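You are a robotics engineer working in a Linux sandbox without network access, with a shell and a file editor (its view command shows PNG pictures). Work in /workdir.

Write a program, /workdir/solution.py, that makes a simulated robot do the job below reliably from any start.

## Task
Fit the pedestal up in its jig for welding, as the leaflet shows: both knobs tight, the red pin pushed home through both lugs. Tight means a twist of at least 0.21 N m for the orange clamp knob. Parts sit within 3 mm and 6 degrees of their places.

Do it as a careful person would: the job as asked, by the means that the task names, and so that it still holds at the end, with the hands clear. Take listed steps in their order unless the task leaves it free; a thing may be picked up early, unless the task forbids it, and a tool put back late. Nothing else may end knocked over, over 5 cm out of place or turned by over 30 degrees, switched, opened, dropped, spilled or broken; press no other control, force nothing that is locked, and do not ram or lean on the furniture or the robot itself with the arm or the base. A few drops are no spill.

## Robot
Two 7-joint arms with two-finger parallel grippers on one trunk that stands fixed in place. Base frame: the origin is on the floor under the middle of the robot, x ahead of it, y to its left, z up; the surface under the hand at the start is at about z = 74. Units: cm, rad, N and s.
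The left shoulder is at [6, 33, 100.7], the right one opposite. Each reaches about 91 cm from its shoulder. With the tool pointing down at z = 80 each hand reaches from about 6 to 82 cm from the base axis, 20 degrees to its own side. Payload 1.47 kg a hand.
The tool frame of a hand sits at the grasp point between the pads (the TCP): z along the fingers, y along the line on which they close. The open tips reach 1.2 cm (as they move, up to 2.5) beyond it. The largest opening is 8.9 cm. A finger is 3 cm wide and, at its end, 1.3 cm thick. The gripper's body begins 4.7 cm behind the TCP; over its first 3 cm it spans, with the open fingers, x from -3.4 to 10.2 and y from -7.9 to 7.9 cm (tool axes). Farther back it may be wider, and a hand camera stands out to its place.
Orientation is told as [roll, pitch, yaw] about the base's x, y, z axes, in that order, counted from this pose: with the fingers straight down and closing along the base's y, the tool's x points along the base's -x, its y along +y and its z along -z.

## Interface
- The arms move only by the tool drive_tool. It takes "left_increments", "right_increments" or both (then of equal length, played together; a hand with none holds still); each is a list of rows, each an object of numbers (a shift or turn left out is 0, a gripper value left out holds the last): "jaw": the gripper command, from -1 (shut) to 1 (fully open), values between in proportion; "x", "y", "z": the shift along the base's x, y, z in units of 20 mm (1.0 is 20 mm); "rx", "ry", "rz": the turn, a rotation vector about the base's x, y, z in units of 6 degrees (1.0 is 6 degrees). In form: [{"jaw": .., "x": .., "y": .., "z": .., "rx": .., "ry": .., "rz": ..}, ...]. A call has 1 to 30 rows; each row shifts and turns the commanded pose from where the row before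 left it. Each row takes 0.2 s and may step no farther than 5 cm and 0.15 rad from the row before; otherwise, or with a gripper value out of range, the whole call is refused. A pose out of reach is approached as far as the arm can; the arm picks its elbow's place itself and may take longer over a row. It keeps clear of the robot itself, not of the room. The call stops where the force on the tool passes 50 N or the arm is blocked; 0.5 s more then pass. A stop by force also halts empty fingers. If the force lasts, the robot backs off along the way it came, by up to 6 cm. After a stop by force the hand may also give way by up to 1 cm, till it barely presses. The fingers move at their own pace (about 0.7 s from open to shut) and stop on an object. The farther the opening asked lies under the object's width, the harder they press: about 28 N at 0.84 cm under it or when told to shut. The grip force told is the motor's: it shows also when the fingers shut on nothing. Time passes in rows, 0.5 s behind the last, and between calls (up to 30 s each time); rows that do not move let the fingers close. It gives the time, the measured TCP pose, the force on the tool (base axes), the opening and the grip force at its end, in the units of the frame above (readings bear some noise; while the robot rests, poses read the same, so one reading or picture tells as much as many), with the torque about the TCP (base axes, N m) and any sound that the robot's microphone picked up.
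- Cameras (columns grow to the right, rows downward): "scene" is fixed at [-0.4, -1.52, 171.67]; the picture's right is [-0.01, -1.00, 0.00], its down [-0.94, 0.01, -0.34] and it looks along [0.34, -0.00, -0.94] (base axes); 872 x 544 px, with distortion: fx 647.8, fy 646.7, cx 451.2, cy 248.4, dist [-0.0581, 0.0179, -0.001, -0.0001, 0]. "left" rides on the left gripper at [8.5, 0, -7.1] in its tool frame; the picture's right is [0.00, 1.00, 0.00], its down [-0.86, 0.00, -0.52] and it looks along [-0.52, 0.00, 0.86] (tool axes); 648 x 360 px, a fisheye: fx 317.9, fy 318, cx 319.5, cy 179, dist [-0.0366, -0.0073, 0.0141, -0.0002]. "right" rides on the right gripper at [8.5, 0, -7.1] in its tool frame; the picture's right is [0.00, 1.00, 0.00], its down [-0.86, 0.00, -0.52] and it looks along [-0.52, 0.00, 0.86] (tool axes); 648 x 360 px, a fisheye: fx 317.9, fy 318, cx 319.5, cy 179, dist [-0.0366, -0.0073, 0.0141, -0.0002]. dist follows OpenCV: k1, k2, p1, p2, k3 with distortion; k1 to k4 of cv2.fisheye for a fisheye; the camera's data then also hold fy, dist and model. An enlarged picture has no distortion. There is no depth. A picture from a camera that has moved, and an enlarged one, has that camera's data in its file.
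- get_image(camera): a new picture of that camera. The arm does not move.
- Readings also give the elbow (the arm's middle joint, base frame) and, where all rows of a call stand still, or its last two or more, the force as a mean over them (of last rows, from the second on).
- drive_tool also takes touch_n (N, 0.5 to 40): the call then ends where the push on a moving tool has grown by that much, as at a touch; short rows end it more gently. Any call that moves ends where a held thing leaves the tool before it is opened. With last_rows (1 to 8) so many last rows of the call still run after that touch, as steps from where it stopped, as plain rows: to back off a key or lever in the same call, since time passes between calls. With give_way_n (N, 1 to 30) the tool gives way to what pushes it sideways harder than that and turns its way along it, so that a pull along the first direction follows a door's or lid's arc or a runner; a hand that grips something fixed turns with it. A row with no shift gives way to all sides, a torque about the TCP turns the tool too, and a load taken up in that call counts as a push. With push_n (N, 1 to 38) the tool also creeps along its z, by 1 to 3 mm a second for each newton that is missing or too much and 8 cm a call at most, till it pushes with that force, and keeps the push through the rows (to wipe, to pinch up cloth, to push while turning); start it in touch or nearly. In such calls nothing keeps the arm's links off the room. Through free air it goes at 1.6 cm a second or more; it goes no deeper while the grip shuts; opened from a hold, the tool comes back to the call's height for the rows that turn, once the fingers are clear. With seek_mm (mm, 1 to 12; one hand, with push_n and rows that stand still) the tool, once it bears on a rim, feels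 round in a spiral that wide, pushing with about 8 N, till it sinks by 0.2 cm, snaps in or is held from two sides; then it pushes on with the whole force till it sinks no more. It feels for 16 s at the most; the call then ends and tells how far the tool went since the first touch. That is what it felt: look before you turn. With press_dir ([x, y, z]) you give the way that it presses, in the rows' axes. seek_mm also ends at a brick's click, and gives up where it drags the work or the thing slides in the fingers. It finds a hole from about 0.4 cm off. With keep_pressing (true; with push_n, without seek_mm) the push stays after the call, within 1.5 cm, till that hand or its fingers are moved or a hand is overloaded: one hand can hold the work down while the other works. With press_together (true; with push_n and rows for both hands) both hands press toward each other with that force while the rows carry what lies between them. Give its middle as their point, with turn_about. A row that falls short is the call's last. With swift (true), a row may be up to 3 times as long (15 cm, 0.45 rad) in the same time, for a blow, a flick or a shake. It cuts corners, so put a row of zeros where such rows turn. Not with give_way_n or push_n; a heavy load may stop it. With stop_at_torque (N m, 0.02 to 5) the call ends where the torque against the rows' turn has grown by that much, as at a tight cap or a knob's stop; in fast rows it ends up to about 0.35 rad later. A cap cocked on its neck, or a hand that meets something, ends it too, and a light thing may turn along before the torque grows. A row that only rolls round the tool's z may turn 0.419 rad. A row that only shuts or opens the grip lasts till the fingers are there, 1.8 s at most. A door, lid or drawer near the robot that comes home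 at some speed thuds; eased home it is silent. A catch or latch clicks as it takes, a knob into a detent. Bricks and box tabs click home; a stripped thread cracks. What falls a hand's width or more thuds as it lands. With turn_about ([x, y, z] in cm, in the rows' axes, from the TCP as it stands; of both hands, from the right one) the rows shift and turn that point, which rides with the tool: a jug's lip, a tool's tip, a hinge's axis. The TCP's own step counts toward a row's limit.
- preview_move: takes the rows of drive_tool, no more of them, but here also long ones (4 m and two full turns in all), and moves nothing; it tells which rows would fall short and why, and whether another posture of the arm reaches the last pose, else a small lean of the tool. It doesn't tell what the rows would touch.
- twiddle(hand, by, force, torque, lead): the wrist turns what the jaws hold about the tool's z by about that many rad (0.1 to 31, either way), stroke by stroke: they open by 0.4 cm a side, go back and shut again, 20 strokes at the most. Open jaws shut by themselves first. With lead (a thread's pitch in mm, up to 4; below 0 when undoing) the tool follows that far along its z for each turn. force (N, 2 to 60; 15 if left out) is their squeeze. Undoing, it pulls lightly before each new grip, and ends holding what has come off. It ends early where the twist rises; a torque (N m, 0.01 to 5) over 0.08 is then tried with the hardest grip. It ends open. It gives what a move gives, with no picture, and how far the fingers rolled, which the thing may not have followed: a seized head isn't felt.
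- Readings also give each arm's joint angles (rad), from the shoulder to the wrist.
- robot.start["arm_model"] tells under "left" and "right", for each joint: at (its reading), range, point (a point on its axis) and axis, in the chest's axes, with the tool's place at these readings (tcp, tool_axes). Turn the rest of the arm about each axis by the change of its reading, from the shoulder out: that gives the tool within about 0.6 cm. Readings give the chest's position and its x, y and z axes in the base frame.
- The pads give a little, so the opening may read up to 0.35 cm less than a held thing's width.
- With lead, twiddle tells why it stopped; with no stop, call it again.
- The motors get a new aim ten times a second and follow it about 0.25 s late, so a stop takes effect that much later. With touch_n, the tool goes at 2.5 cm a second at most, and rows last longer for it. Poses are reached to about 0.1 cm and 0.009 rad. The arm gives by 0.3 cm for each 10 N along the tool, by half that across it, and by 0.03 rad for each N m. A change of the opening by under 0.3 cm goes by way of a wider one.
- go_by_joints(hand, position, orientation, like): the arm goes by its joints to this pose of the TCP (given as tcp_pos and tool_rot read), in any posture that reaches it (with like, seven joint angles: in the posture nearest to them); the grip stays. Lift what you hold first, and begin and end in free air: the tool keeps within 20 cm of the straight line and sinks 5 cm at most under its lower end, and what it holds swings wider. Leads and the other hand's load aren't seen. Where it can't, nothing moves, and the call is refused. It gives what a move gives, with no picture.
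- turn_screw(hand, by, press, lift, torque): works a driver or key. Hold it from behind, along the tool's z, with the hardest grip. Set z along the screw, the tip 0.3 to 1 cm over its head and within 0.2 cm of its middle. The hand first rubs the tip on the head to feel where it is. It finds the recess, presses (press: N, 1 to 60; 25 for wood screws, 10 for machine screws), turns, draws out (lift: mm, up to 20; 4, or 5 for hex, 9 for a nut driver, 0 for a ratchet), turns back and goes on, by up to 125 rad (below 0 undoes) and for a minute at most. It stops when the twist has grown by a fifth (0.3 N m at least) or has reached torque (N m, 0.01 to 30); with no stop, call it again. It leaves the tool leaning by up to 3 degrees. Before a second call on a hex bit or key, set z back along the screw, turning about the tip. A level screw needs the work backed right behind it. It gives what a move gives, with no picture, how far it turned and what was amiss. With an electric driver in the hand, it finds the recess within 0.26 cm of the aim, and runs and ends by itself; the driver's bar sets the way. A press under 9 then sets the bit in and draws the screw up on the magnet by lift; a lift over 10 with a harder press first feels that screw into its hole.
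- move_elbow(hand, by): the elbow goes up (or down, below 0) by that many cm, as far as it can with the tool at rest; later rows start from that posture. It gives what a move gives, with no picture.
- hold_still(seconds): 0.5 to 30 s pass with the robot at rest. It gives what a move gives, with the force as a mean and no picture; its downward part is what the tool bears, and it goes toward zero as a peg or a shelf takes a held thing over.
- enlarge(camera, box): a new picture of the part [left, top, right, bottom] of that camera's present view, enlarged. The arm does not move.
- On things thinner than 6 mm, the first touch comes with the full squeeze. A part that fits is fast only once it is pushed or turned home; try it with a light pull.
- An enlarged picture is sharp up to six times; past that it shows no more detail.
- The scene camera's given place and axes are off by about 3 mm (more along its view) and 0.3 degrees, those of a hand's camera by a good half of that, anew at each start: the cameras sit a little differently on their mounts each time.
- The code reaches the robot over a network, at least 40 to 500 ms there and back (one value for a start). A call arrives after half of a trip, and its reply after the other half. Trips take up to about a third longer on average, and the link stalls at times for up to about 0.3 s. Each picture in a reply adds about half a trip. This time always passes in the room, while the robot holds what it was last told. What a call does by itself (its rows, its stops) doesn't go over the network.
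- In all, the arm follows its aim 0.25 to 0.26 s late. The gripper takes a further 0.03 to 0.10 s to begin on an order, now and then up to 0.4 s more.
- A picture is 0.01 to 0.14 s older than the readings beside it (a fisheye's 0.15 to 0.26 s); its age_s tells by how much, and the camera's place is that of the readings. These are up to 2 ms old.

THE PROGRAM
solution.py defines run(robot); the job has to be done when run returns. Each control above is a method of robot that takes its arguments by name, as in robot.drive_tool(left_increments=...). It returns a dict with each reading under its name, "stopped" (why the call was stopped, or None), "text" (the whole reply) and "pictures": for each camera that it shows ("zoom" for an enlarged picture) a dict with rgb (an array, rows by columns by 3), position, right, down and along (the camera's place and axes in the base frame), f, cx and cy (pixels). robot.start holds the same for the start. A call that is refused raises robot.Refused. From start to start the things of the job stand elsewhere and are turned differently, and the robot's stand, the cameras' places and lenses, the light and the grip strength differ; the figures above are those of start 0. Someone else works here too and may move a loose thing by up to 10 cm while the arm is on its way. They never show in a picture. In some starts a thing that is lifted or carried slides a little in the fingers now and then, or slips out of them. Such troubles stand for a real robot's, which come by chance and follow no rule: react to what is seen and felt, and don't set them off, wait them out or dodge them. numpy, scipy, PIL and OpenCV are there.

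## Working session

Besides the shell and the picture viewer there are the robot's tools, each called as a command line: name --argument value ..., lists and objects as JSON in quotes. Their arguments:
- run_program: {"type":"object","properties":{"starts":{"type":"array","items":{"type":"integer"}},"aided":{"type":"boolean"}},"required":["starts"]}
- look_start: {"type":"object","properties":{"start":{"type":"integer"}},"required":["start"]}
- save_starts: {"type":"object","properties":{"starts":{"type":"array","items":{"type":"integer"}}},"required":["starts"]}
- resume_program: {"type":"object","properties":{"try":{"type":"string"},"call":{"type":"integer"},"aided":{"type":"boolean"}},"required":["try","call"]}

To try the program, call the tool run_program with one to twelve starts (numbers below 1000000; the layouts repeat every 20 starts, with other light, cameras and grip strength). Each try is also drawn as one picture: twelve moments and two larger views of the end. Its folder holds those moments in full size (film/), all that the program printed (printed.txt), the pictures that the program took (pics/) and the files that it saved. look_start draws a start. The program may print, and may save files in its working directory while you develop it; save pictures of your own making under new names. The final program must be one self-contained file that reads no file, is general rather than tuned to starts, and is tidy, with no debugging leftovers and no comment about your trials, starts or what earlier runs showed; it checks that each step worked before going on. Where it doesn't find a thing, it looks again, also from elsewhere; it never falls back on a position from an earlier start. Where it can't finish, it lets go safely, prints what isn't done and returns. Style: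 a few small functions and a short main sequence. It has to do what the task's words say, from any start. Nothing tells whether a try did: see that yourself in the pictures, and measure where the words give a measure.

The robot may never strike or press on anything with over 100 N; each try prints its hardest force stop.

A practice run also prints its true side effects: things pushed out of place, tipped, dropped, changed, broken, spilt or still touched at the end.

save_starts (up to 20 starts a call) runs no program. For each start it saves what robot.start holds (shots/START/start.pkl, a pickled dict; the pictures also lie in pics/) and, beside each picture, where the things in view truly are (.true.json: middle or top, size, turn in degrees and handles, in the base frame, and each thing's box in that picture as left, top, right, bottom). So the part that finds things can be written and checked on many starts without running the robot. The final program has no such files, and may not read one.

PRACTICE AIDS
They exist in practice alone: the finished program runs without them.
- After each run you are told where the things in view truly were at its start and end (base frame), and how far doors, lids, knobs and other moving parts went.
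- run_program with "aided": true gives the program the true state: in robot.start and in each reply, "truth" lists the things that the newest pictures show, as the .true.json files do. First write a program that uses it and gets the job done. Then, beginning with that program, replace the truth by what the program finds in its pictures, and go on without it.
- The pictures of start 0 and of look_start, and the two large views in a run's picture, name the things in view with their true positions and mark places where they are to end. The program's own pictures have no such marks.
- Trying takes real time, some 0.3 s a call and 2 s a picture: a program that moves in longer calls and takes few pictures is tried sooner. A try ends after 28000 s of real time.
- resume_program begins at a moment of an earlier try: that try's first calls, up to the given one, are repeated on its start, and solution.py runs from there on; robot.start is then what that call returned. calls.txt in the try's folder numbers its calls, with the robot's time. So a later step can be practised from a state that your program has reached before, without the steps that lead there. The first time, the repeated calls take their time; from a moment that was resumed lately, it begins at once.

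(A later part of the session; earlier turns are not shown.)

```bash
cd /workdir && cat src/50_search.py src/60_grips.py
```

```text
# ---------------------------------------------------------------- finding things

CHART_RADIUS, CHART_SCALE, PATCH, DIRECTIONS = 32, 4, 32, 12
# The colours by which a thing is told, for its first prisms in their order.
COLOURS = {**dict.fromkeys(SHAPES, ["steel"]), **dict.fromkeys(("jig", "rack", "tray"), ["pale"]),
           "knob": ["orange"], "pin": ["red", "pale"]}
TWO_FOLD = ("jig", "foot plate", "top plate")
ATTITUDES = {"knob": UPRIGHT + LYING + [DOWN], "pin": LYING}
RACK_SLOTS = [*[("web", shift(x, 0, BASE_Z + TAB) @ STANDING) for x in (4.65, 16.65)],
              *[("rib", shift(x, 0, BASE_Z) @ ACROSS) for x in (-4.85, -9.85)],
              *[("lug", shift(x, 0, BASE_Z + TAB) @ ACROSS) for x in (-15.35, -20.35)]]
FOUND = 0.45


def windows(layers):
    """For each pixel, the patch round it."""
    padding = [(0, 0)] * (np.ndim(layers) - 2) + [(PATCH // 2, PATCH // 2)] * 2
    return np.lib.stride_tricks.sliding_window_view(np.pad(np.float32(layers), padding), (PATCH, PATCH), (-2, -1))


class Chart:
    """A picture as seen from above, with maps of its colours and of the edges that no known thing accounts for."""

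    def __init__(self, cell, view):
        self.view = view
        middle = view.on_level(np.array(view.rgb.shape[1::-1]) / 2, TABLE_Z)
        self.above, fine = (view.from_above(middle, CHART_RADIUS, k * CHART_SCALE) for k in (1, 2))
        for each in (view, fine):
            each.erase(cell.things)
        power, angle = cv2.cartToPolar(*cv2.split(fine.gradient))
        weight = power / (power + (2 * FAINT_EDGE) ** 2)
        self.busy = cv2.GaussianBlur(weight[::2, ::2] ** 3, (0, 0), 1.5 * CHART_SCALE)
        edges = [cv2.dilate(weight * (np.cos(angle - 2 * math.pi * k / DIRECTIONS) > 0.8), np.ones((3, 3)))[::2, ::2]
                 for k in range(DIRECTIONS)]
        edges = [cv2.GaussianBlur(edge, (0, 0), 0.7) - cv2.blur(edge, (13, 13)) for edge in edges]
        places = self.above.on_level(np.dstack(np.indices(self.busy.shape)[::-1]), TABLE_Z + 3)
        on_table = (places[..., :2] > cell.corner - 2).all(-1)
        self.colours = {name: mask & on_table for name, mask in self.above.colours().items()}
        self.windows = {name: windows(layer) for name, layer in {"edges": edges, **self.colours}.items()}

    def cells(self, points):
        """The rows and the columns in which the points show."""
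        return tuple(np.clip(self.above.project(points)[0].round().astype(int), 0, len(self.busy) - 1).T[::-1])

    def scores(self, kind, pose):
        """How well a thing matches at this pose, and moved by up to half a patch along rows and columns."""
        edges = SHAPES[kind].facing(transform(inverse(pose), self.above.eye()))
        edges = edges[::len(edges) // 100 + 1]
        points, _, _, normals = self.above.contour(pose, edges)
        layers = np.round(np.arctan2(*normals.T[::-1]) * DIRECTIONS / math.pi).astype(int) % DIRECTIONS
        scores = self.windows["edges"][(layers, *self.cells(points))].sum(0) / len(edges)
        for index, colour in enumerate(COLOURS[kind]):
            scores *= 0.2 + self.windows[colour][self.cells(transform(pose, SHAPES[kind].core(0.75, 4, index)))].mean(0)
        return scores

    def guesses(self, kind, poses):
        """For each patch that has the thing's colour, the best match of these poses moved level: (score, pose)."""
        def moved(pose, pixel):
            return frame(self.above.on_level(pixel, pose[2, 3]) - pose[:3, 3]) @ pose

        coloured = np.pad(self.colours[COLOURS[kind][0]], 6)
        for row, column in itertools.product(range(0, len(self.busy), PATCH), repeat=2):
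            if coloured[row:row + PATCH + 12, column:column + PATCH + 12].sum() >= 30:
                scores = np.array([self.scores(kind, moved(pose, np.add((column, row), PATCH // 2))) for pose in poses])
                best, down, right = np.unravel_index(scores.argmax(), scores.shape)
                yield scores.max(), moved(poses[best], (column + right, row + down))


def resting(kind, attitudes=UPRIGHT, headings=None, level=TABLE_Z):
    """The poses in which a thing rests on a level, in these attitudes, turned to these headings or to any."""
    shape = SHAPES[kind]
    if headings is None:
        headings = np.arange(0, math.pi if kind in TWO_FOLD else 2 * math.pi, min(0.8 / shape.radius, 0.2))
    return [shift(z=level - transform(attitude, [shape.low, shape.high])[:, 2].min()) @ turn(Z, heading) @ attitude
            for attitude in attitudes for heading in headings]


def colour_share(cell, thing, charts, index):
    """How much of what shows of one of the thing's prisms has its colour."""
    points, hits = transform(thing.pose, thing.shape.core(0.8, 8, index)), []
    for chart in charts:
        pixels = np.round(chart.above.project(points)[0]).astype(int)
        shown = chart.above.contains(pixels) & chart.view.contains(chart.view.project(points)[0])
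        for screen in chart.view.screens + cell.things:
            shown &= ~screen.hides(points, chart.view.eye())
        hits += list(chart.colours[COLOURS[thing.kind][index]][tuple(pixels[shown].T[::-1])])
    return sum(hits) / max(len(hits), 10)


def is_free(cell, thing):
    return not any(known.touches(transform(thing.pose, thing.shape.core(0.5)), -0.1) for known in cell.things)


def quality(cell, thing, charts):
    """How well the pictures bear the thing out: by its edges and its colour, unless known things hide or fill it."""
    views = [chart.view for chart in charts]
    shown = sum(len(view.contour(thing.pose, edges)[0]) for view, edges in sights(thing, views, cell.things))
    whole = sum(len(edges) for view, edges in sights(thing, views, ()) if view.contains(view.project(thing.middle())[0]))
    if not (whole and is_free(cell, thing) and (thing.middle()[:2] > cell.corner).all()):
        return 0
    colour = min(colour_share(cell, thing, charts, index) for index in range(len(COLOURS[thing.kind])))
    return support(thing, views, cell.things) * min(colour + 0.3, 1) * min(1.6 * shown / whole, 1)


def best_match(cell, charts, candidates, needed, fixed=False):
    """Fits the first few candidates. The best one is taken for a thing on the table if it is good enough."""
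    matches = []
    for thing in candidates:
        if all(mismatch(known.alike(thing.pose), thing.pose) > 1.5 for score, known in matches if score > FOUND):
            fit(thing, [chart.view for chart in charts], 0.7, sliding(thing.pose) if fixed else ANY_POSE, cell.things)
            matches.append((quality(cell, thing, charts), thing))
        if len(matches) == 5:
            break
    score, thing = max(matches, key=lambda match: match[0], default=(0, None))
    note("find", thing and thing.kind, score, thing and thing.middle(), thing and thing.pose[2, :3], np.array([round(m[0], 2) for m in matches]))
    if score < needed:
        return None
    cell.things.append(thing)
    return thing


def find(cell, charts, kind, poses, fixed=False):
    """A new thing in one of these poses, moved level, or None. A loose thing may lie on others."""
    def lowest(pose, eye):
        ray = eye - pose[:3, 3]
        raised = (Thing(kind, frame(rise * ray / ray[2]) @ pose) for rise in np.arange(0, 0.1 if fixed else 2.6, 0.5))
        return next((thing for thing in raised if cell.is_clear(thing.points()[::3], -0.24)), None)

    guesses = [(score, pose, chart.view.eye()) for chart in charts for score, pose in chart.guesses(kind, poses)]
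    candidates = (lowest(pose, eye) for _, pose, eye in sorted(guesses, key=lambda guess: -guess[0]))
    return best_match(cell, charts, filter(None, candidates), FOUND - 0.1 * fixed, fixed)


def any_attitude(kind):
    """Turns, about 15 degrees apart, for all the ways in which a part can lie."""
    spins, tilts = (ROUND[:1], 13) if SYMMETRIES[kind] is ROUND else (ROUND, 7)
    return [turn(Z, heading) @ turn(Y, tilt) @ spin for tilt in np.arange(tilts) * math.pi / 12 for spin in spins
            for heading in np.linspace(0, 2 * math.pi, 1 + int(21 * math.sin(tilt)), endpoint=False)]


def busy_places(cell, charts, near):
    """Places round near where all the charts show unexplained edges, the busiest first."""
    places = near + np.array(list(itertools.product(spread(1, 14), spread(1, 14), np.arange(0.5, 10))))
    business = np.prod([chart.busy[chart.cells(places)] + 0.01 for chart in charts], 0)
    for leaflet in cell.loose("leaflet"):
        business *= leaflet.shape.prisms[0].distance(transform(inverse(leaflet.pose), places)) > 2.5
    while True:
        place = places[business.argmax()]
        yield place
        business[np.linalg.norm(places - place, axis=1) < 4] = 0


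def find_tumbled(cell, charts, kind, centre):
    """A new part at any angle with its middle near the centre, or None. All the charts vote on each pose."""
    places = centre + np.array(list(itertools.product(spread(0.33, 9), repeat=3)))
    cells = [tuple(np.clip(np.subtract(chart.cells(places), chart.cells([centre])) + PATCH // 2, 0, PATCH - 1))
             for chart in charts]
    guesses = []
    for attitude in any_attitude(kind):
        pose = attitude @ frame(-SHAPES[kind].middle)
        votes = sum(chart.scores(kind, frame(centre) @ pose)[each] for chart, each in zip(charts, cells))
        guesses.append((votes.max(), Thing(kind, frame(places[votes.argmax()]) @ pose)))
    candidates = (thing for _, thing in sorted(guesses, key=lambda guess: -guess[0]))
    possible = (thing for thing in candidates if cell.is_clear(thing.points()[::3], -0.7) and is_free(cell, thing))
    return best_match(cell, charts, possible, FOUND + 0.05)


def look_over_table(cell, x, heading):
    right, left = cell.arms
    stations = [(left, 24, 0.2), (left, 4, 0.2), (right, -18, 0.2), (right, -42, 0.4)]
    views = [go_and_look(cell, arm, (x, y, TABLE_Z), 27, heading if slant < 0.3 else -QUARTER, slant, 46.0)
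             for arm, y, slant in stations]
    keep(cell, "survey", None, views)
    return views


def search_round(cell, kind, near):
    """Looks from four sides for a loose part, at a place and on the table round it."""
    arm, ground = cell.arms[int(near[1] > cell.jig.pose[1, 3] + 12)], np.r_[near[:2], TABLE_Z]
    arm.set_opening(OPEN)
    views = [go_and_look(cell, arm, ground + 2 * Z, 17, heading, 0.5, 34.0) for heading in (-2.4, -0.8, 0.8, 2.4)]
    keep(cell, "search", None, views)
    charts = [Chart(cell, view) for view in views]
    places = itertools.islice(busy_places(cell, charts, ground), 4)
    found = (find_tumbled(cell, charts, kind, place) for place in [next(places), near, *places])
    return next(filter(None, found), None) or find(cell, charts, kind, resting(kind, ATTITUDES.get(kind, UPRIGHT)))


def search(cell, kind, near=None):
    """Looks for a loose part: round a place first, then over the whole table from two sides."""
    part = near is not None and search_round(cell, kind, near)
    for x, heading in ((40, math.pi), (46, 0)):
        if not part:
            charts = [Chart(cell, view) for view in look_over_table(cell, x, heading)]
            part = find(cell, charts, kind, resting(kind, ATTITUDES.get(kind, UPRIGHT)))
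    if not part:
        raise Trouble(f"the {kind} is nowhere to be seen")
    return part


def table_map(cell, views):
    """A grid of places on the table's level, and where the pictures show wood and where only something unknown."""
    grid = np.dstack(np.meshgrid(np.arange(10, 80, 0.5), np.arange(-80, 65, 0.5), [TABLE_Z], indexing="ij"))
    points = grid.reshape(-1, 3)
    wood, seen = np.zeros((2, len(points)), bool)
    for view in views:
        pixels = view.project(points)[0]
        shown = view.contains(pixels)
        for thing in view.screens + cell.things:
            shown[shown] = ~thing.hides(points[shown], view.eye())
        wood[shown] |= view.colours()["wood"][tuple(pixels[shown].astype(int).T[::-1])]
        seen |= shown
    return grid, *(cv2.morphologyEx(mask.reshape(grid.shape[:2]).astype(np.uint8), cv2.MORPH_OPEN, np.ones((7, 7))) > 0
                   for mask in (wood, seen & ~wood))


def mark_table(cell, views):
    """Finds the table's front right corner. Beyond its right end there may be a wall."""
    grid, wood, _ = table_map(cell, views)
    cell.corner = np.percentile(grid[wood][:, :2], 0.3, axis=0)
    cell.things.append(wall(cell.corner[1]))


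def mark_clutter(cell, views):
    """Takes whatever else stands on the table beside the workplace for a box as high as it is wide."""
    grid, _, unknown = table_map(cell, views)
    unknown &= (grid[..., :2] > cell.corner + 2).all(-1) & (np.abs(grid[..., 1] - cell.jig.pose[1, 3]) > 38)
    count, labels = cv2.connectedComponents(unknown.astype(np.uint8))
    for label in range(1, count):
        low, high = grid[labels == label].min(0), grid[labels == label].max(0)
        height = min(1.3 * (high - low)[:2].min(), 14)
        cell.things.append(Thing("clutter", np.eye(4), Shape(block(low, high + height * Z))))
        note("clutter", low, high)


def find_leaflet(cell):
    """The leaflet is a sloping sheet behind the jig that is brighter than what lies round it."""
    behind = cell.jig.pose[:3, 3] * (1, 1, 0) + (25, 0, TABLE_Z)
    view = go_and_look(cell, cell.arms[0], behind + (7, 0, 10), 45, 0.2, 0.8, 52.0)
    brightness = np.log(cv2.blur(view.rgb[..., 2].astype(np.float32), (3, 3)) + 30)
    corners, slope = rectangle(np.linalg.norm(LEAFLET_TOP), 42), unit(np.r_[LEAFLET_TOP, 0])
    rim = np.linspace(corners, np.roll(corners, 1, 0), 14)[1:-1].reshape(-1, 2)
    outward = np.sign(rim) * np.isclose(np.abs(rim), corners[0])
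    pairs = [(rim + side * outward + (corners[0, 0], 0)) @ [slope, Z] for side in (-0.5, 0.5)]
    places = behind + np.array(list(itertools.product(spread(0.5, 30), spread(0.5, 40), [0])))
    matches = []
    for pose in (turn(Z, heading) @ STANDING for heading in spread(0.025, 16)):
        pixels = [view.project(places[:, None] + transform(pose, points))[0].astype(np.float32) for points in pairs]
        inner, outer = (cv2.remap(brightness, each, None, cv2.INTER_LINEAR, borderMode=cv2.BORDER_REPLICATE) for each in pixels)
        scores = np.clip(inner - outer, -0.2, 0.2).mean(1)
        matches.append((scores.max(), frame(places[scores.argmax()]) @ pose))
    leaflet = Thing("leaflet", max(matches, key=lambda match: match[0])[1])
    cell.things.append(leaflet)
    note("leaflet", max(m[0] for m in matches), leaflet.middle(), math.degrees(math.atan2(*leaflet.pose[1::-1, 0])) - 90)
    keep(cell, "leaflet", leaflet, [view])


def calibrate_cameras(cell):
    stations = [(-0.8, 0.9, 36), (-1.57, 0.3, 18), (-2.4, 0.3, 38), (2.2, 0.45, 18), (0.9, 0.3, 28)]
    views = [go_and_look(cell, arm, cell.jig.pose[:3, 3], 13, arm.side * heading, slant, distance)
             for arm in cell.arms for heading, slant, distance in stations]
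    fit(cell.jig, views, 0.4, sliding(cell.jig.pose), cell.things)
    for reach in (0.5, 0.2):
        calibrate(cell.jig, views, [arm.mount for arm in cell.arms], reach)
    note("jig", cell.jig.pose[:3, 3], support(cell.jig, views, cell.things), *[offset(np.eye(4), arm.mount) for arm in cell.arms])
    keep(cell, "jig", cell.jig, views)


def find_jig(cell):
    """Finds the jig, with its x to the left, and what may stand in the arms' way. Returns the pictures."""
    for x, heading in ((44, -QUARTER), (40, math.pi)):
        cell.things = [wall(cell.corner[1])]
        views = look_over_table(cell, x, heading)
        cell.things.clear()
        mark_table(cell, views)
        charts = [Chart(cell, view) for view in views]
        cell.jig = find(cell, charts, "jig", resting("jig"), fixed=True)
        if cell.jig:
            find_leaflet(cell)
            mark_clutter(cell, views)
            return views
    raise Trouble("the jig is nowhere to be seen")


def fill_rack(cell, rack, views):
    """Stands the parts in the rack, which way round it agrees best with the pictures."""
    options = []
    for flip in FLIPS[::2]:
        parts = [Thing(kind, rack.pose @ flip @ slot) for kind, slot in RACK_SLOTS]
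        turned = Thing("rack", rack.pose @ flip)
        fit(turned, views, 0.3, sliding(rack.pose), parts)
        parts = [Thing(kind, turned.pose @ slot) for kind, slot in RACK_SLOTS]
        options.append((sum(support(part, views, parts + [turned]) for part in parts), turned.pose, parts))
    note("rack", [option[0] for option in options])
    _, rack.pose, parts = max(options, key=lambda option: option[0])
    cell.things += parts


def find_parts(cell, views):
    """Finds the stands, which are square with the jig, and the parts. What is missed is searched for later."""
    charts = [Chart(cell, view) for view in views]
    square = math.atan2(*cell.jig.pose[1::-1, 0]) + QUARTER * np.arange(4)
    rack = find(cell, charts, "rack", resting("rack", headings=square), fixed=True)
    if rack:
        fill_rack(cell, rack, views)
    find(cell, charts, "tray", resting("tray", headings=square), fixed=True)
    for kind in ("foot plate", "top plate", "knob", "knob"):
        find(cell, charts, kind, resting(kind, headings=[0] if kind == "knob" else None))
    pin = find(cell, charts, "pin", resting("pin", LYING, level=TABLE_Z + 1.2))
    if pin and pin.middle()[2] > TABLE_Z + 1.55:
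        foot = np.r_[transform(pin.pose, -3.2 * Z)[:2], TABLE_Z]
        cell.things.append(Thing("pin rest", frame(foot) @ turn(Z, math.atan2(*-pin.pose[1::-1, 2]))))


def survey(cell):
    for arm in cell.arms[::-1]:
        park(cell, arm)
    views = find_jig(cell)
    calibrate_cameras(cell)
    find_parts(cell, views)
    keep(cell, "found", None, views)


# ---------------------------------------------------------------- choosing a grip

Grip = namedtuple("Grip", "pose width cost")
Grasp = namedtuple("Grasp", "arm grip tool")
GAP = 0.9
APPROACH = 5.0
# How far beyond a sheet's middle the fingertips may come when they take it by the edges, and at what cost.
EDGE_DEPTHS = ((-0.55, 0), (-0.37, 0.2), (-0.24, 0.4), (-0.12, 0.8), (-0.02, 1.4))


def grip_at(tips, approach, closing, width, cost=0.0, lean=0.0, roll=0.0):
    """The grip whose fingertips, shut, both reach as deep as tips; all in the part's frame."""
    axes = np.c_[np.cross(closing, approach), closing, approach]
    pose = frame(tips, axes) @ turn(Y, lean) @ turn(X, roll) @ shift(z=abs(roll) * width / 2 - tip_reach(width))
    return Grip(pose, width, cost + 3 * abs(lean) + 8 * abs(roll))


@functools.lru_cache(None)
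def grips(kind):
    """The grips with which a part can be put into its place."""
    if kind in ("foot plate", "top plate"):
        return [grip_at((x, 0, z), -Z, Y, 5.8, 0.3 * abs(x) + cost, lean, roll)
                for x in spread(1.0, 5 if kind == "foot plate" else 3) for lean in spread(0.1, 2)
                for roll in spread(0.07, 5) for z, cost in EDGE_DEPTHS]
    if kind == "knob":
        return [grip_at((0, 0, z), -Z, Y, 3.15, cost) for z, cost in ((1.0, 0), (1.7, 0.5), (2.2, 1))]
    if kind == "pin":
        return [grip_at((x, 0, z), X, Y, 2.35, z - x) for x in (1.1, 0.6) for z in (2.0, 2.4)]
    if kind == "rib":
        return [grip_at((0, 2.4, 0), -Y, X, 5.8)]
    if kind == "web":
        return [grip_at((x, 2.8, 0), -Y, Z, 0.5, abs(x)) for x in spread(3.4, 1)]
    return [grip_at((0, 1.6, 0), -Y, Z, 0.6)]


def hands_pass(first, second):
    """Whether two hands with these grips on one part can each open and draw back beside the other."""
    for still, moving in ((first, second), (second, first)):
        body, (_, points, room) = Thing("gripper", still.pose, gripper(still.width)[0]), gripper(moving.width + GAP)
        if any(body.touches(transform(moving.pose @ shift(z=-back), points), 0.1 - 0.6 * room) for back in (0, 2, 5)):
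            return False
    return True


def takeovers(kind, held):
    """The grips with which the other hand can take over a part that is held with this one."""
    choices = (grip._replace(pose=symmetry @ grip.pose) for grip in sorted(grips(kind), key=lambda grip: grip.cost)[:4]
               for symmetry in SYMMETRIES[kind][::3 if SYMMETRIES[kind] is ROUND else 1])
    return (grip for grip in choices if hands_pass(held, grip))


def odd_grips(kind):
    """The grips for a part that has fallen or is hard to reach. A sheet is taken across its edges, or on its faces
    from anywhere round its rim."""
    if kind == "knob":
        ends = [grip_at((0, 0, z), way, Y, width, 0, lean) for z, way, width in ((1.3, Z, 2.0), (1.2, -Z, 3.15))
                for lean in spread(0.25, 2)]
        return ends + [grip_at((x, 0, z), X, s * Y, 2.0, 1 - x - z, lean) for x in (0.8, 0.5) for z in (-0.3, -0.7)
                       for s in BOTH for lean in spread(0.17, 2)]
    if kind == "pin":
        return [grip_at((0.65, 0, z), X, s * Y, 1.58, 0, lean) for z in (-1.9, -3.5) for s in BOTH for lean in spread(0.4, 2)]
    holds = {"web": [(0, 2.5, Y, 6.1), (3.7, 2.5, Y, 5.0), (-3.7, 2.5, Y, 5.0)], "rib": [(0, 2.5, Y, 5.0), (0, 0.6, X, 5.8)],
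             "lug": [(0, 0.35, X, 4.32), (0, 1.82, Y, 4.75)]}
    across = [grip_at((x, y, z), -Z, s * closing, width, cost + 0.1 * abs(x) + 2 * (width == 4.75), lean, roll)
              for x, y, closing, width in holds.get(kind, ()) for s in BOTH for lean in spread(0.1, 2)
              for roll in spread(0.1, 3) for z, cost in EDGE_DEPTHS]
    shape = SHAPES[kind]
    size = shape.high - shape.low
    return across + [grip_at(shape.middle - way * (min(size[:2] / 2 / (abs(way[:2]) + 1e-6)) - 1.8), way, Z, size[2], 0.5)
                     for way in (heading[:3, 0] for heading in ROUND[::2])]


@functools.lru_cache(None)
def lifting_grips(kind):
    """The odd grips, at a higher cost where they leave the other hand no room."""
    return [grip if any(takeovers(kind, grip._replace(pose=grip.pose @ shift(z=0.25)))) else grip._replace(cost=grip.cost + 3)
            for grip in odd_grips(kind)]


def grip_is_clear(cell, part, tool, width, slack=0.0):
    """Whether the fingers can come in along their axis and shut."""
    opened = [(tool @ shift(z=-back), width + GAP) for back in (0, 1, 2.5, APPROACH)]
    return all(cell.hand_is_clear(pose, opening, part, slack=slack) for pose, opening in [(tool, width)] + opened)


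def seating(cell, arm, part, grip, seat, slack=0.0):
    """Of the part's alike poses in its seat, the one that suits the arm best with this grip, or None."""
    options = []
    for pose in (seat @ symmetry for symmetry in SYMMETRIES[part.kind]):
        tool = pose @ grip.pose
        joints = cell.posture(arm, tool) if tool[2, 2] < -0.85 else None
        if joints is not None:
            options.append((abs(joints[6]) + 40 * (1 + tool[2, 2]), pose))
    for _, pose in sorted(options, key=lambda option: option[0]):
        if grip_is_clear(cell, part, pose @ grip.pose, grip.width, slack):
            return pose
    return None


def reachable(cell, part, choices, arms, favoured):
    """The grasps of the part where it lies with any of these grips, the best first."""
    options = []
    for grip, symmetry, aside in itertools.product(choices, SYMMETRIES[part.kind], spread(0.27, 1)):
        tool = part.pose @ symmetry @ grip.pose @ shift(y=aside)
        for arm in arms if tool[2, 2] < -0.7 else ():
            awkward = 8 * (1 + tool[2, 2]) - 0.15 * tool[:3, 0] @ arm.aim[:3, 0] + 2 * (arm.hand != favoured)
            options.append((grip.cost + 3 * abs(aside) + awkward, Grasp(arm, grip, tool)))
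    for _, (arm, grip, tool) in sorted(options, key=lambda option: option[0]):
        if grip_is_clear(cell, part, tool, grip.width) \
                and all(cell.posture(arm, tool @ shift(z=-back)) is not None for back in (0, APPROACH)):
            yield Grasp(arm, grip, tool)


def grasps(cell, part, seat, arms):
    """The grasps with which the part can be taken straight to its seat."""
    return (grasp for grasp in reachable(cell, part, grips(part.kind), arms, "right")
            if seating(cell, grasp.arm, part, grasp.grip, seat) is not None)


def lifts(cell, part, arms):
    return reachable(cell, part, lifting_grips(part.kind), arms, "left")


def go_over(cell, choices, arms):
    """Brings a hand over the first of the grasps that it can get to, or gives None. Each arm gets its chance."""
    for some in [arms] + [[arm] for arm in cell.arms]:
        for grasp in itertools.islice(choices(some), 12):
            if try_travel(cell, grasp.arm, grasp.tool @ shift(z=-APPROACH)):
                return grasp
    return None
```

```bash
cd /workdir && cat src/65_pick.py
```

```text
# ---------------------------------------------------------------- picking a part up

SEEN, APART = 0.45, 12.0


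def heading_of(pose):
    return tool_angles(pose)[2]


def view_radius(part):
    return part.shape.radius + 1.5


def levelled(part):
    """The part's pose, tipped about its middle till the nearest of its axes is vertical."""
    upward, middle = part.pose[2, :3], frame(part.middle())
    axis = part.pose[:3, :3] @ (upward * (np.abs(upward) == np.abs(upward).max()))
    return middle @ frame(axes=tipping(axis, Z)) @ inverse(middle) @ part.pose


def fit_at_rest(cell, part, views, reach):
    """Fits a loose part. One that lies about level is set level on what is under it. Returns its support."""
    seen = fit(part, views, reach, screens=cell.things)
    points = transform(levelled(part), part.shape.edges[:, :3])
    sunk = next((rise for rise in np.arange(0.5, -0.6, -0.02) if not cell.is_clear(points + rise * Z, -0.12, part)), 1)
    if np.abs(points - part.points())[:, 2].max() > 0.17 or sunk >= 0.5:
        part.pose = shift(z=max(TABLE_Z - part.points()[:, 2].min(), 0)) @ part.pose
        return seen
    part.pose = shift(z=sunk + 0.13) @ levelled(part)
    return fit(part, views, 0.15, sliding(part.pose), cell.things)


def locate(cell, arm, part, heading):
    """Measures a loose part from two sides, or from four if these leave a doubt. Returns the pictures."""
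    arm.set_opening(OPEN)
    views = []
    for changes in ((-1.1, 1.1), (2.6, 0)):
        views += [go_and_look(cell, arm, part.middle(), view_radius(part), heading + change, 0.6) for change in changes]
        seen = fit_at_rest(cell, part, views, 0.6)
        note("located", part.kind, part.middle(), seen)
        keep(cell, "loc", part, views)
        if seen > SEEN + 0.1 * (len(views) == 2):
            return views
    raise Lost(part, f"the {part.kind} is not where it was")


def find_again(cell, part):
    """Searches for a lost part, starting from where it would land if it fell straight down."""
    if part in cell.things:
        cell.things.remove(part)
        while cell.is_clear(part.points()[::3] - 0.5 * Z, 0.05):
            part.pose = shift(z=-0.5) @ part.pose
        search(cell, part.kind, part.middle())


def plain_grips(kind, pose):
    """The best few grips, in all their alike places on the part, for a part that lies so on a bare table."""
    options = (grip._replace(pose=symmetry @ grip.pose) for grip in sorted(grips(kind) + lifting_grips(kind), key=lambda grip: grip.cost)
               for symmetry in SYMMETRIES[kind][::3 if SYMMETRIES[kind] is ROUND else 1])
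    return list(itertools.islice((grip for grip in options if (pose @ grip.pose)[2, 2] < -0.9 and
                                  lowest_point(pose @ grip.pose, grip.width) > TABLE_Z + 0.05), 8))


def has_room(cell, part, pose, choices):
    """Whether a hand could take the part at this pose with one of these grips, and with room to spare."""
    return any(all(cell.hand_is_clear(pose @ grip.pose, grip.width + wider, part) for wider in (0, GAP, 2 * GAP))
               and any(cell.posture(arm, pose @ grip.pose) is not None for arm in cell.arms) for grip in choices)


def is_blocked(cell, part, pose, outline):
    """Whether a part that is slid to this pose runs into something with these points of its outline."""
    points = transform(pose, outline)
    points[:, 2] = np.maximum(points[:, 2] + 0.1, TABLE_Z + 0.2)
    return pose[0, 3] < cell.corner[0] + 3 or not cell.is_clear(points, -0.1, part)


def slides(cell, part):
    """Paths on which the part can be slid and turned to where a hand has room for it, the easiest first.

    A path is a list of level motions. A part that lies on others is taken to sink flat once it is off them.
    """
    middle, flat, outline = frame(part.middle()), levelled(part), part.shape.edges[::3, :3]
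    flat = shift(z=TABLE_Z - transform(flat, outline)[:, 2].min()) @ flat
    outline = np.array([point for point in outline if not is_blocked(cell, part, part.pose, [point])] or outline)
    choices, wider = plain_grips(part.kind, flat), outline + 0.4 * unit((outline - part.shape.middle) * (1, 1, 0))
    queue, paths = [(0, (0, 0, 0), False, ())], {(): []}
    while queue and len(paths) < 6000:
        cost, state, sunk, before = heapq.heappop(queue)
        if state in paths:
            continue
        motion = middle @ shift(state[0] / 2, state[1] / 2) @ turn(Z, state[2] / 6) @ inverse(middle)
        paths[state], sunk = paths[before] + [motion], sunk or not is_blocked(cell, part, motion @ flat, outline)
        pose = motion @ (flat if sunk else part.pose)
        if not is_blocked(cell, part, pose, outline):
            if len(paths[state]) > 2 and has_room(cell, part, pose, choices):
                yield paths[state]
            toll = 1 + 2 * is_blocked(cell, part, pose, wider)
            for step in [(x, y, 0) for x in (-1, 0, 1) for y in (-1, 0, 1)] + [(0, 0, -1), (0, 0, 1)]:
                heapq.heappush(queue, (cost + toll * math.hypot(*step[:2], 3 * step[2]), tuple(np.add(state, step)), sunk, state))


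def pressings(cell, arm, part):
    """Free poses of the tool with its shut fingertips on the middle of the part, the upright ones first."""
    points = transform(part.pose, part.shape.core(0.9, 8))
    aside = np.linalg.norm((points - part.middle())[:, :2], axis=1)
    top = np.r_[part.middle()[:2], points[aside < aside.min() + 1.2, 2].max()]
    tools = [tool_pose(top, (roll, pitch, heading)) @ shift(z=-tip_reach(0)) for heading in spread(QUARTER / 2, 4)
             for roll, pitch in ((0, 0), (0.5, 0), (-0.5, 0), (0, 0.5), (0, -0.5))]
    return sorted((tool for tool in tools if can_press(cell, arm, part, tool)),
                  key=lambda tool: mismatch(tool, arm.pose) + 400 * tool[2, 2])


def can_press(cell, arm, part, tool):
    return cell.hand_is_clear(shift(z=0.6 * (tool[2, 2] > -0.95)) @ tool, 0, part) and cell.posture(arm, tool) is not None


def drag_free(cell, part):
    """Presses the shut fingertips on a part that is hemmed in and drags it out."""
    tools = [(arm, tool) for arm in sorted(cell.arms, key=lambda arm: np.linalg.norm(arm.pose[:3, 3] - part.middle()))
             for tool in pressings(cell, arm, part)]
    for path in itertools.islice(slides(cell, part), 0, 400 if tools else 0, 4):
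        for arm, tool in tools:
            if all(can_press(cell, arm, part, motion @ tool) for motion in path[::-2]) \
                    and try_travel(cell, arm, shift(z=APPROACH) @ tool):
                return drag(arm, part, tool, path)
    raise Trouble(f"there is no room to grasp the {part.kind}")


def drag(arm, part, tool, path):
    arm.set_opening(0)
    arm.move(shift(z=-1) @ tool, 0.5, touch_n=3)
    poses = [pose for a, b in zip(path, path[1:]) for pose in line(a @ arm.aim, b @ arm.aim, 0.6)]
    arm.drive([arm.aim] * 4 + poses, push_n=8, press_dir=[0, 0, -1])
    note("dragged", offset(frame(part.middle()), path[-1] @ frame(part.middle()))[[0, 1, 5]], len(path), arm.pose[:3, 3], arm.readings[arm.hand + "_force"])
    arm.aim = arm.pose
    arm.move(shift(z=APPROACH) @ arm.aim, 1.0)
    arm.set_opening(OPEN)
    part.pose = path[-1] @ part.pose


def take(part, grasp):
    """Comes in from over the grasp and shuts the fingers on the part."""
    arm, grip, tool = grasp
    note("grasp", arm.hand, grip.cost, tool_angles(tool))
    arm.set_opening(grip.width + GAP)
    arm.move(tool @ shift(z=0.1), 0.5, touch_n=8)
    note("down", offset(tool, arm.pose))
    part.missed = True
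    if offset(tool, arm.pose)[2] < -0.25:
        raise Trouble(f"the fingers met something beside the {part.kind}")
    arm.set_opening(max(grip.width - 1.0, 0))
    note("shut", arm.width, offset(tool, arm.pose))
    if abs(arm.width - grip.width) > 0.35:
        raise Trouble(f"the fingers missed the {part.kind}")
    part.missed = False
    arm.load, arm.grip = part, grip._replace(pose=grip.pose @ twist(offset(tool, arm.pose) * (1, 0, 1, 0, 1, 0)))
    arm.origin = part.alike(tool @ inverse(grip.pose))


def release(arm, back=APPROACH):
    arm.load = None
    arm.set_opening(min(arm.width + GAP, OPEN))
    arm.move(arm.aim @ shift(z=-back), 1.0, touch_n=15)
    arm.set_opening(OPEN)


def open_ground(cell, part):
    """Places on the table between the arms, those with most room round them first."""
    others = [thing for thing in cell.things if thing is not part]
    places = itertools.product(cell.corner[0] + np.arange(6, 30, 3), range(-27, 13, 3), [TABLE_Z])
    return sorted(np.array(list(places)), key=lambda place: abs(place[1]) / 20 + sum(
        any(thing.touches(place[None], room) for thing in others) for room in range(1, 8)))


def setting_down(arm, pose):
    """The tool pose that has the load at this pose, or as little above it as the fingers need to clear the table."""
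    tool = pose @ arm.grip.pose
    return shift(z=max(TABLE_Z + 0.1 - lowest_point(tool, arm.grip.width), 0)) @ tool


def room_for(cell, arm):
    """Poses on open ground in which the held part can be set down, in reach of both hands.

    A part that cannot be laid down with its grip is stood at a slant, from which it sinks flat.
    """
    part, grip = arm.load, arm.grip.pose
    attitude = next((attitude for attitude in ATTITUDES.get(part.kind, UPRIGHT) if (attitude @ grip)[2, 2] < -0.85),
                    DOWN @ turn(X, 0.45) @ inverse(grip))
    for place, heading in itertools.product(open_ground(cell, part), ROUND[::6]):
        points = transform(heading @ attitude, part.shape.edges[:, :3])
        way = place - np.r_[points[:, :2].mean(0), points[:, 2].min()]
        pose, points = frame(way) @ heading @ attitude, points + way
        tool = setting_down(arm, pose)
        if points[:, 0].min() > cell.corner[0] + 1.5 and mismatch(part.alike(pose), pose) > 2 \
                and cell.is_clear(points + 1.1 * Z, 1.0, part) and grip_is_clear(cell, part, shift(z=0.3) @ tool, arm.grip.width) \
                and all(cell.posture(each, tool) is not None for each in cell.arms):
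            yield pose


def put_back(cell, arm):
    """Sets the held part down where it was taken from, or else on open ground, or else right under the hand."""
    part = arm.load
    for pose in itertools.chain([] if arm.origin is None else [arm.origin], itertools.islice(room_for(cell, arm), 30)):
        if try_travel(cell, arm, shift(z=2.5) @ setting_down(arm, pose)):
            arm.move(shift(z=-0.2) @ setting_down(arm, pose), 0.25, touch_n=6)
            part.pose = pose
            return release(arm)
    arm.move(shift(z=TABLE_Z - part.points()[:, 2].min()) @ arm.aim, 0.5, touch_n=4)
    release(arm)


def measure_load(cell, arm, views):
    """Finds how the part sits in the fingers, where it may have slid."""
    part, axes, before = arm.load, np.abs(arm.grip.pose[:3, :3]), arm.load.pose
    seen = fit(part, views, 0.8, np.r_[axes @ (1.6, 0.05, 1.6), axes @ (0.05 + 0.02 * arm.grip.width, 0.8, 0.02)], cell.things)
    note("in hand", part.kind, offset(before, part.pose), seen)
    keep(cell, "held", part, views)
    if seen < SEEN - 0.1:
        part.pose = before
    arm.grip = arm.grip._replace(pose=inverse(part.pose) @ arm.pose)


def meetings(cell, giver, taker, seat):
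    """Poses over open ground in which the giver can offer its load, each with the taker's grip."""
    part, places, options = giver.load, open_ground(cell, giver.load), []
    for grip in (grip for grip in takeovers(part.kind, giver.grip) if seating(cell, taker, part, grip, seat) is not None):
        facing = frame(axes=tipping((giver.grip.pose - grip.pose)[:3, 2], -giver.side * Y)) @ frame(-part.shape.middle)
        for (rank, place), height, yaw, roll in itertools.product(enumerate(places[:15:2] + places[15::12]), (7, 11, 16),
                                                                  spread(0.5, 1), ROUND[::2]):
            pose = frame(place + height * Z) @ turn(Z, yaw) @ STANDING @ roll @ inverse(STANDING) @ facing
            steepness = -max((pose @ each.pose)[2, 2] for each in (giver.grip, grip))
            if steepness > -0.1:
                options.append((grip.cost + 0.1 * rank + 0.1 * height + abs(yaw) - 3 * steepness, pose, grip))
    for _, pose, grip in sorted(options, key=lambda option: option[0]):
        tools = [(arm, pose @ each.pose @ shift(z=-back), each.width + GAP)
                 for arm, each in ((giver, giver.grip), (taker, grip)) for back in (0, APART)]
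        if all(cell.hand_is_clear(tool, width, part, 1.0) and cell.posture(arm, tool) is not None for arm, tool, width in tools):
            swivels = [cell.posture(arm, tool)[2] for arm, tool, _ in tools]
            if swivels[::2] == swivels[1::2]:
                yield pose, grip


def hand_over(cell, giver, taker, seat):
    """Passes the giver's load to the taker, in a grip that suits its seat. False if the hands cannot meet."""
    part = giver.load
    for pose, grip in itertools.islice(meetings(cell, giver, taker, seat), 12):
        note("meeting", pose[:3, 3], tool_angles(pose @ giver.grip.pose), tool_angles(pose @ grip.pose))
        if try_travel(cell, giver, pose @ giver.grip.pose) and try_travel(cell, taker, pose @ grip.pose @ shift(z=-APART)):
            break
    else:
        return False
    measure_load(cell, giver, [cell.look(arm, part.middle(), view_radius(part)) for arm in cell.arms])
    taker.set_opening(grip.width + GAP)
    try:
        taker.move(part.pose @ grip.pose @ shift(z=-APPROACH), 1.0)
        take(part, Grasp(taker, grip, part.pose @ grip.pose))
    finally:
        release(giver if taker.load else taker, APART)
    taker.origin = None
    return True


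def examine(cell, part, seat):
    """Measures a loose part with the arm that is likely to take it. Returns that arm and the pictures."""
    grasp = next(itertools.chain(grasps(cell, part, seat, cell.arms), lifts(cell, part, cell.arms)), None)
    arm = grasp.arm if grasp else cell.arms[int(part.middle()[1] > 0)]
    return arm, locate(cell, arm, part, heading_of(grasp.tool if grasp else arm.pose))


def seize(cell, part, views, choices):
    """Takes the part with the best of the choices, after a last look from over it. Gives the arm, or None."""
    grasp = go_over(cell, choices, cell.arms)
    if grasp:
        views = views + [cell.look(grasp.arm, part.middle(), view_radius(part))]
        fit_at_rest(cell, part, views, 0.15)
        note("over", part.kind, part.middle(), support(part, views[-1:], cell.things))
        keep(cell, "pick", part, views)
        if support(part, views[-1:], cell.things) < SEEN - 0.1:
            raise Lost(part, f"the {part.kind} is not where it was")
        grasp = go_over(cell, choices, [grasp.arm])
    if grasp:
        take(part, grasp)
    return grasp and grasp.arm


def pick_up(cell, part, seat, views):
    """Gets the part into a grip that suits its seat. Returns the arm that holds it.

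    A part that has fallen over goes from one hand to the other. One that is hemmed in, or a lying sheet that the
    fingers missed, is first dragged into the open.
    """
    for _ in range(4):
        if part.missed and SYMMETRIES[part.kind] is not ROUND and abs(part.pose[2, 2]) > 0.85:
            part.missed = False
            drag_free(cell, part)
        elif holder := seize(cell, part, views, functools.partial(grasps, cell, part, seat)):
            return holder
        elif holder := seize(cell, part, views, functools.partial(lifts, cell, part)):
            holder.origin = None
            if hand_over(cell, holder, cell.other(holder), seat):
                return cell.other(holder)
            put_back(cell, holder)
        else:
            drag_free(cell, part)
        _, views = examine(cell, part, seat)
    raise Trouble(f"there is no way to grasp the {part.kind}")
```

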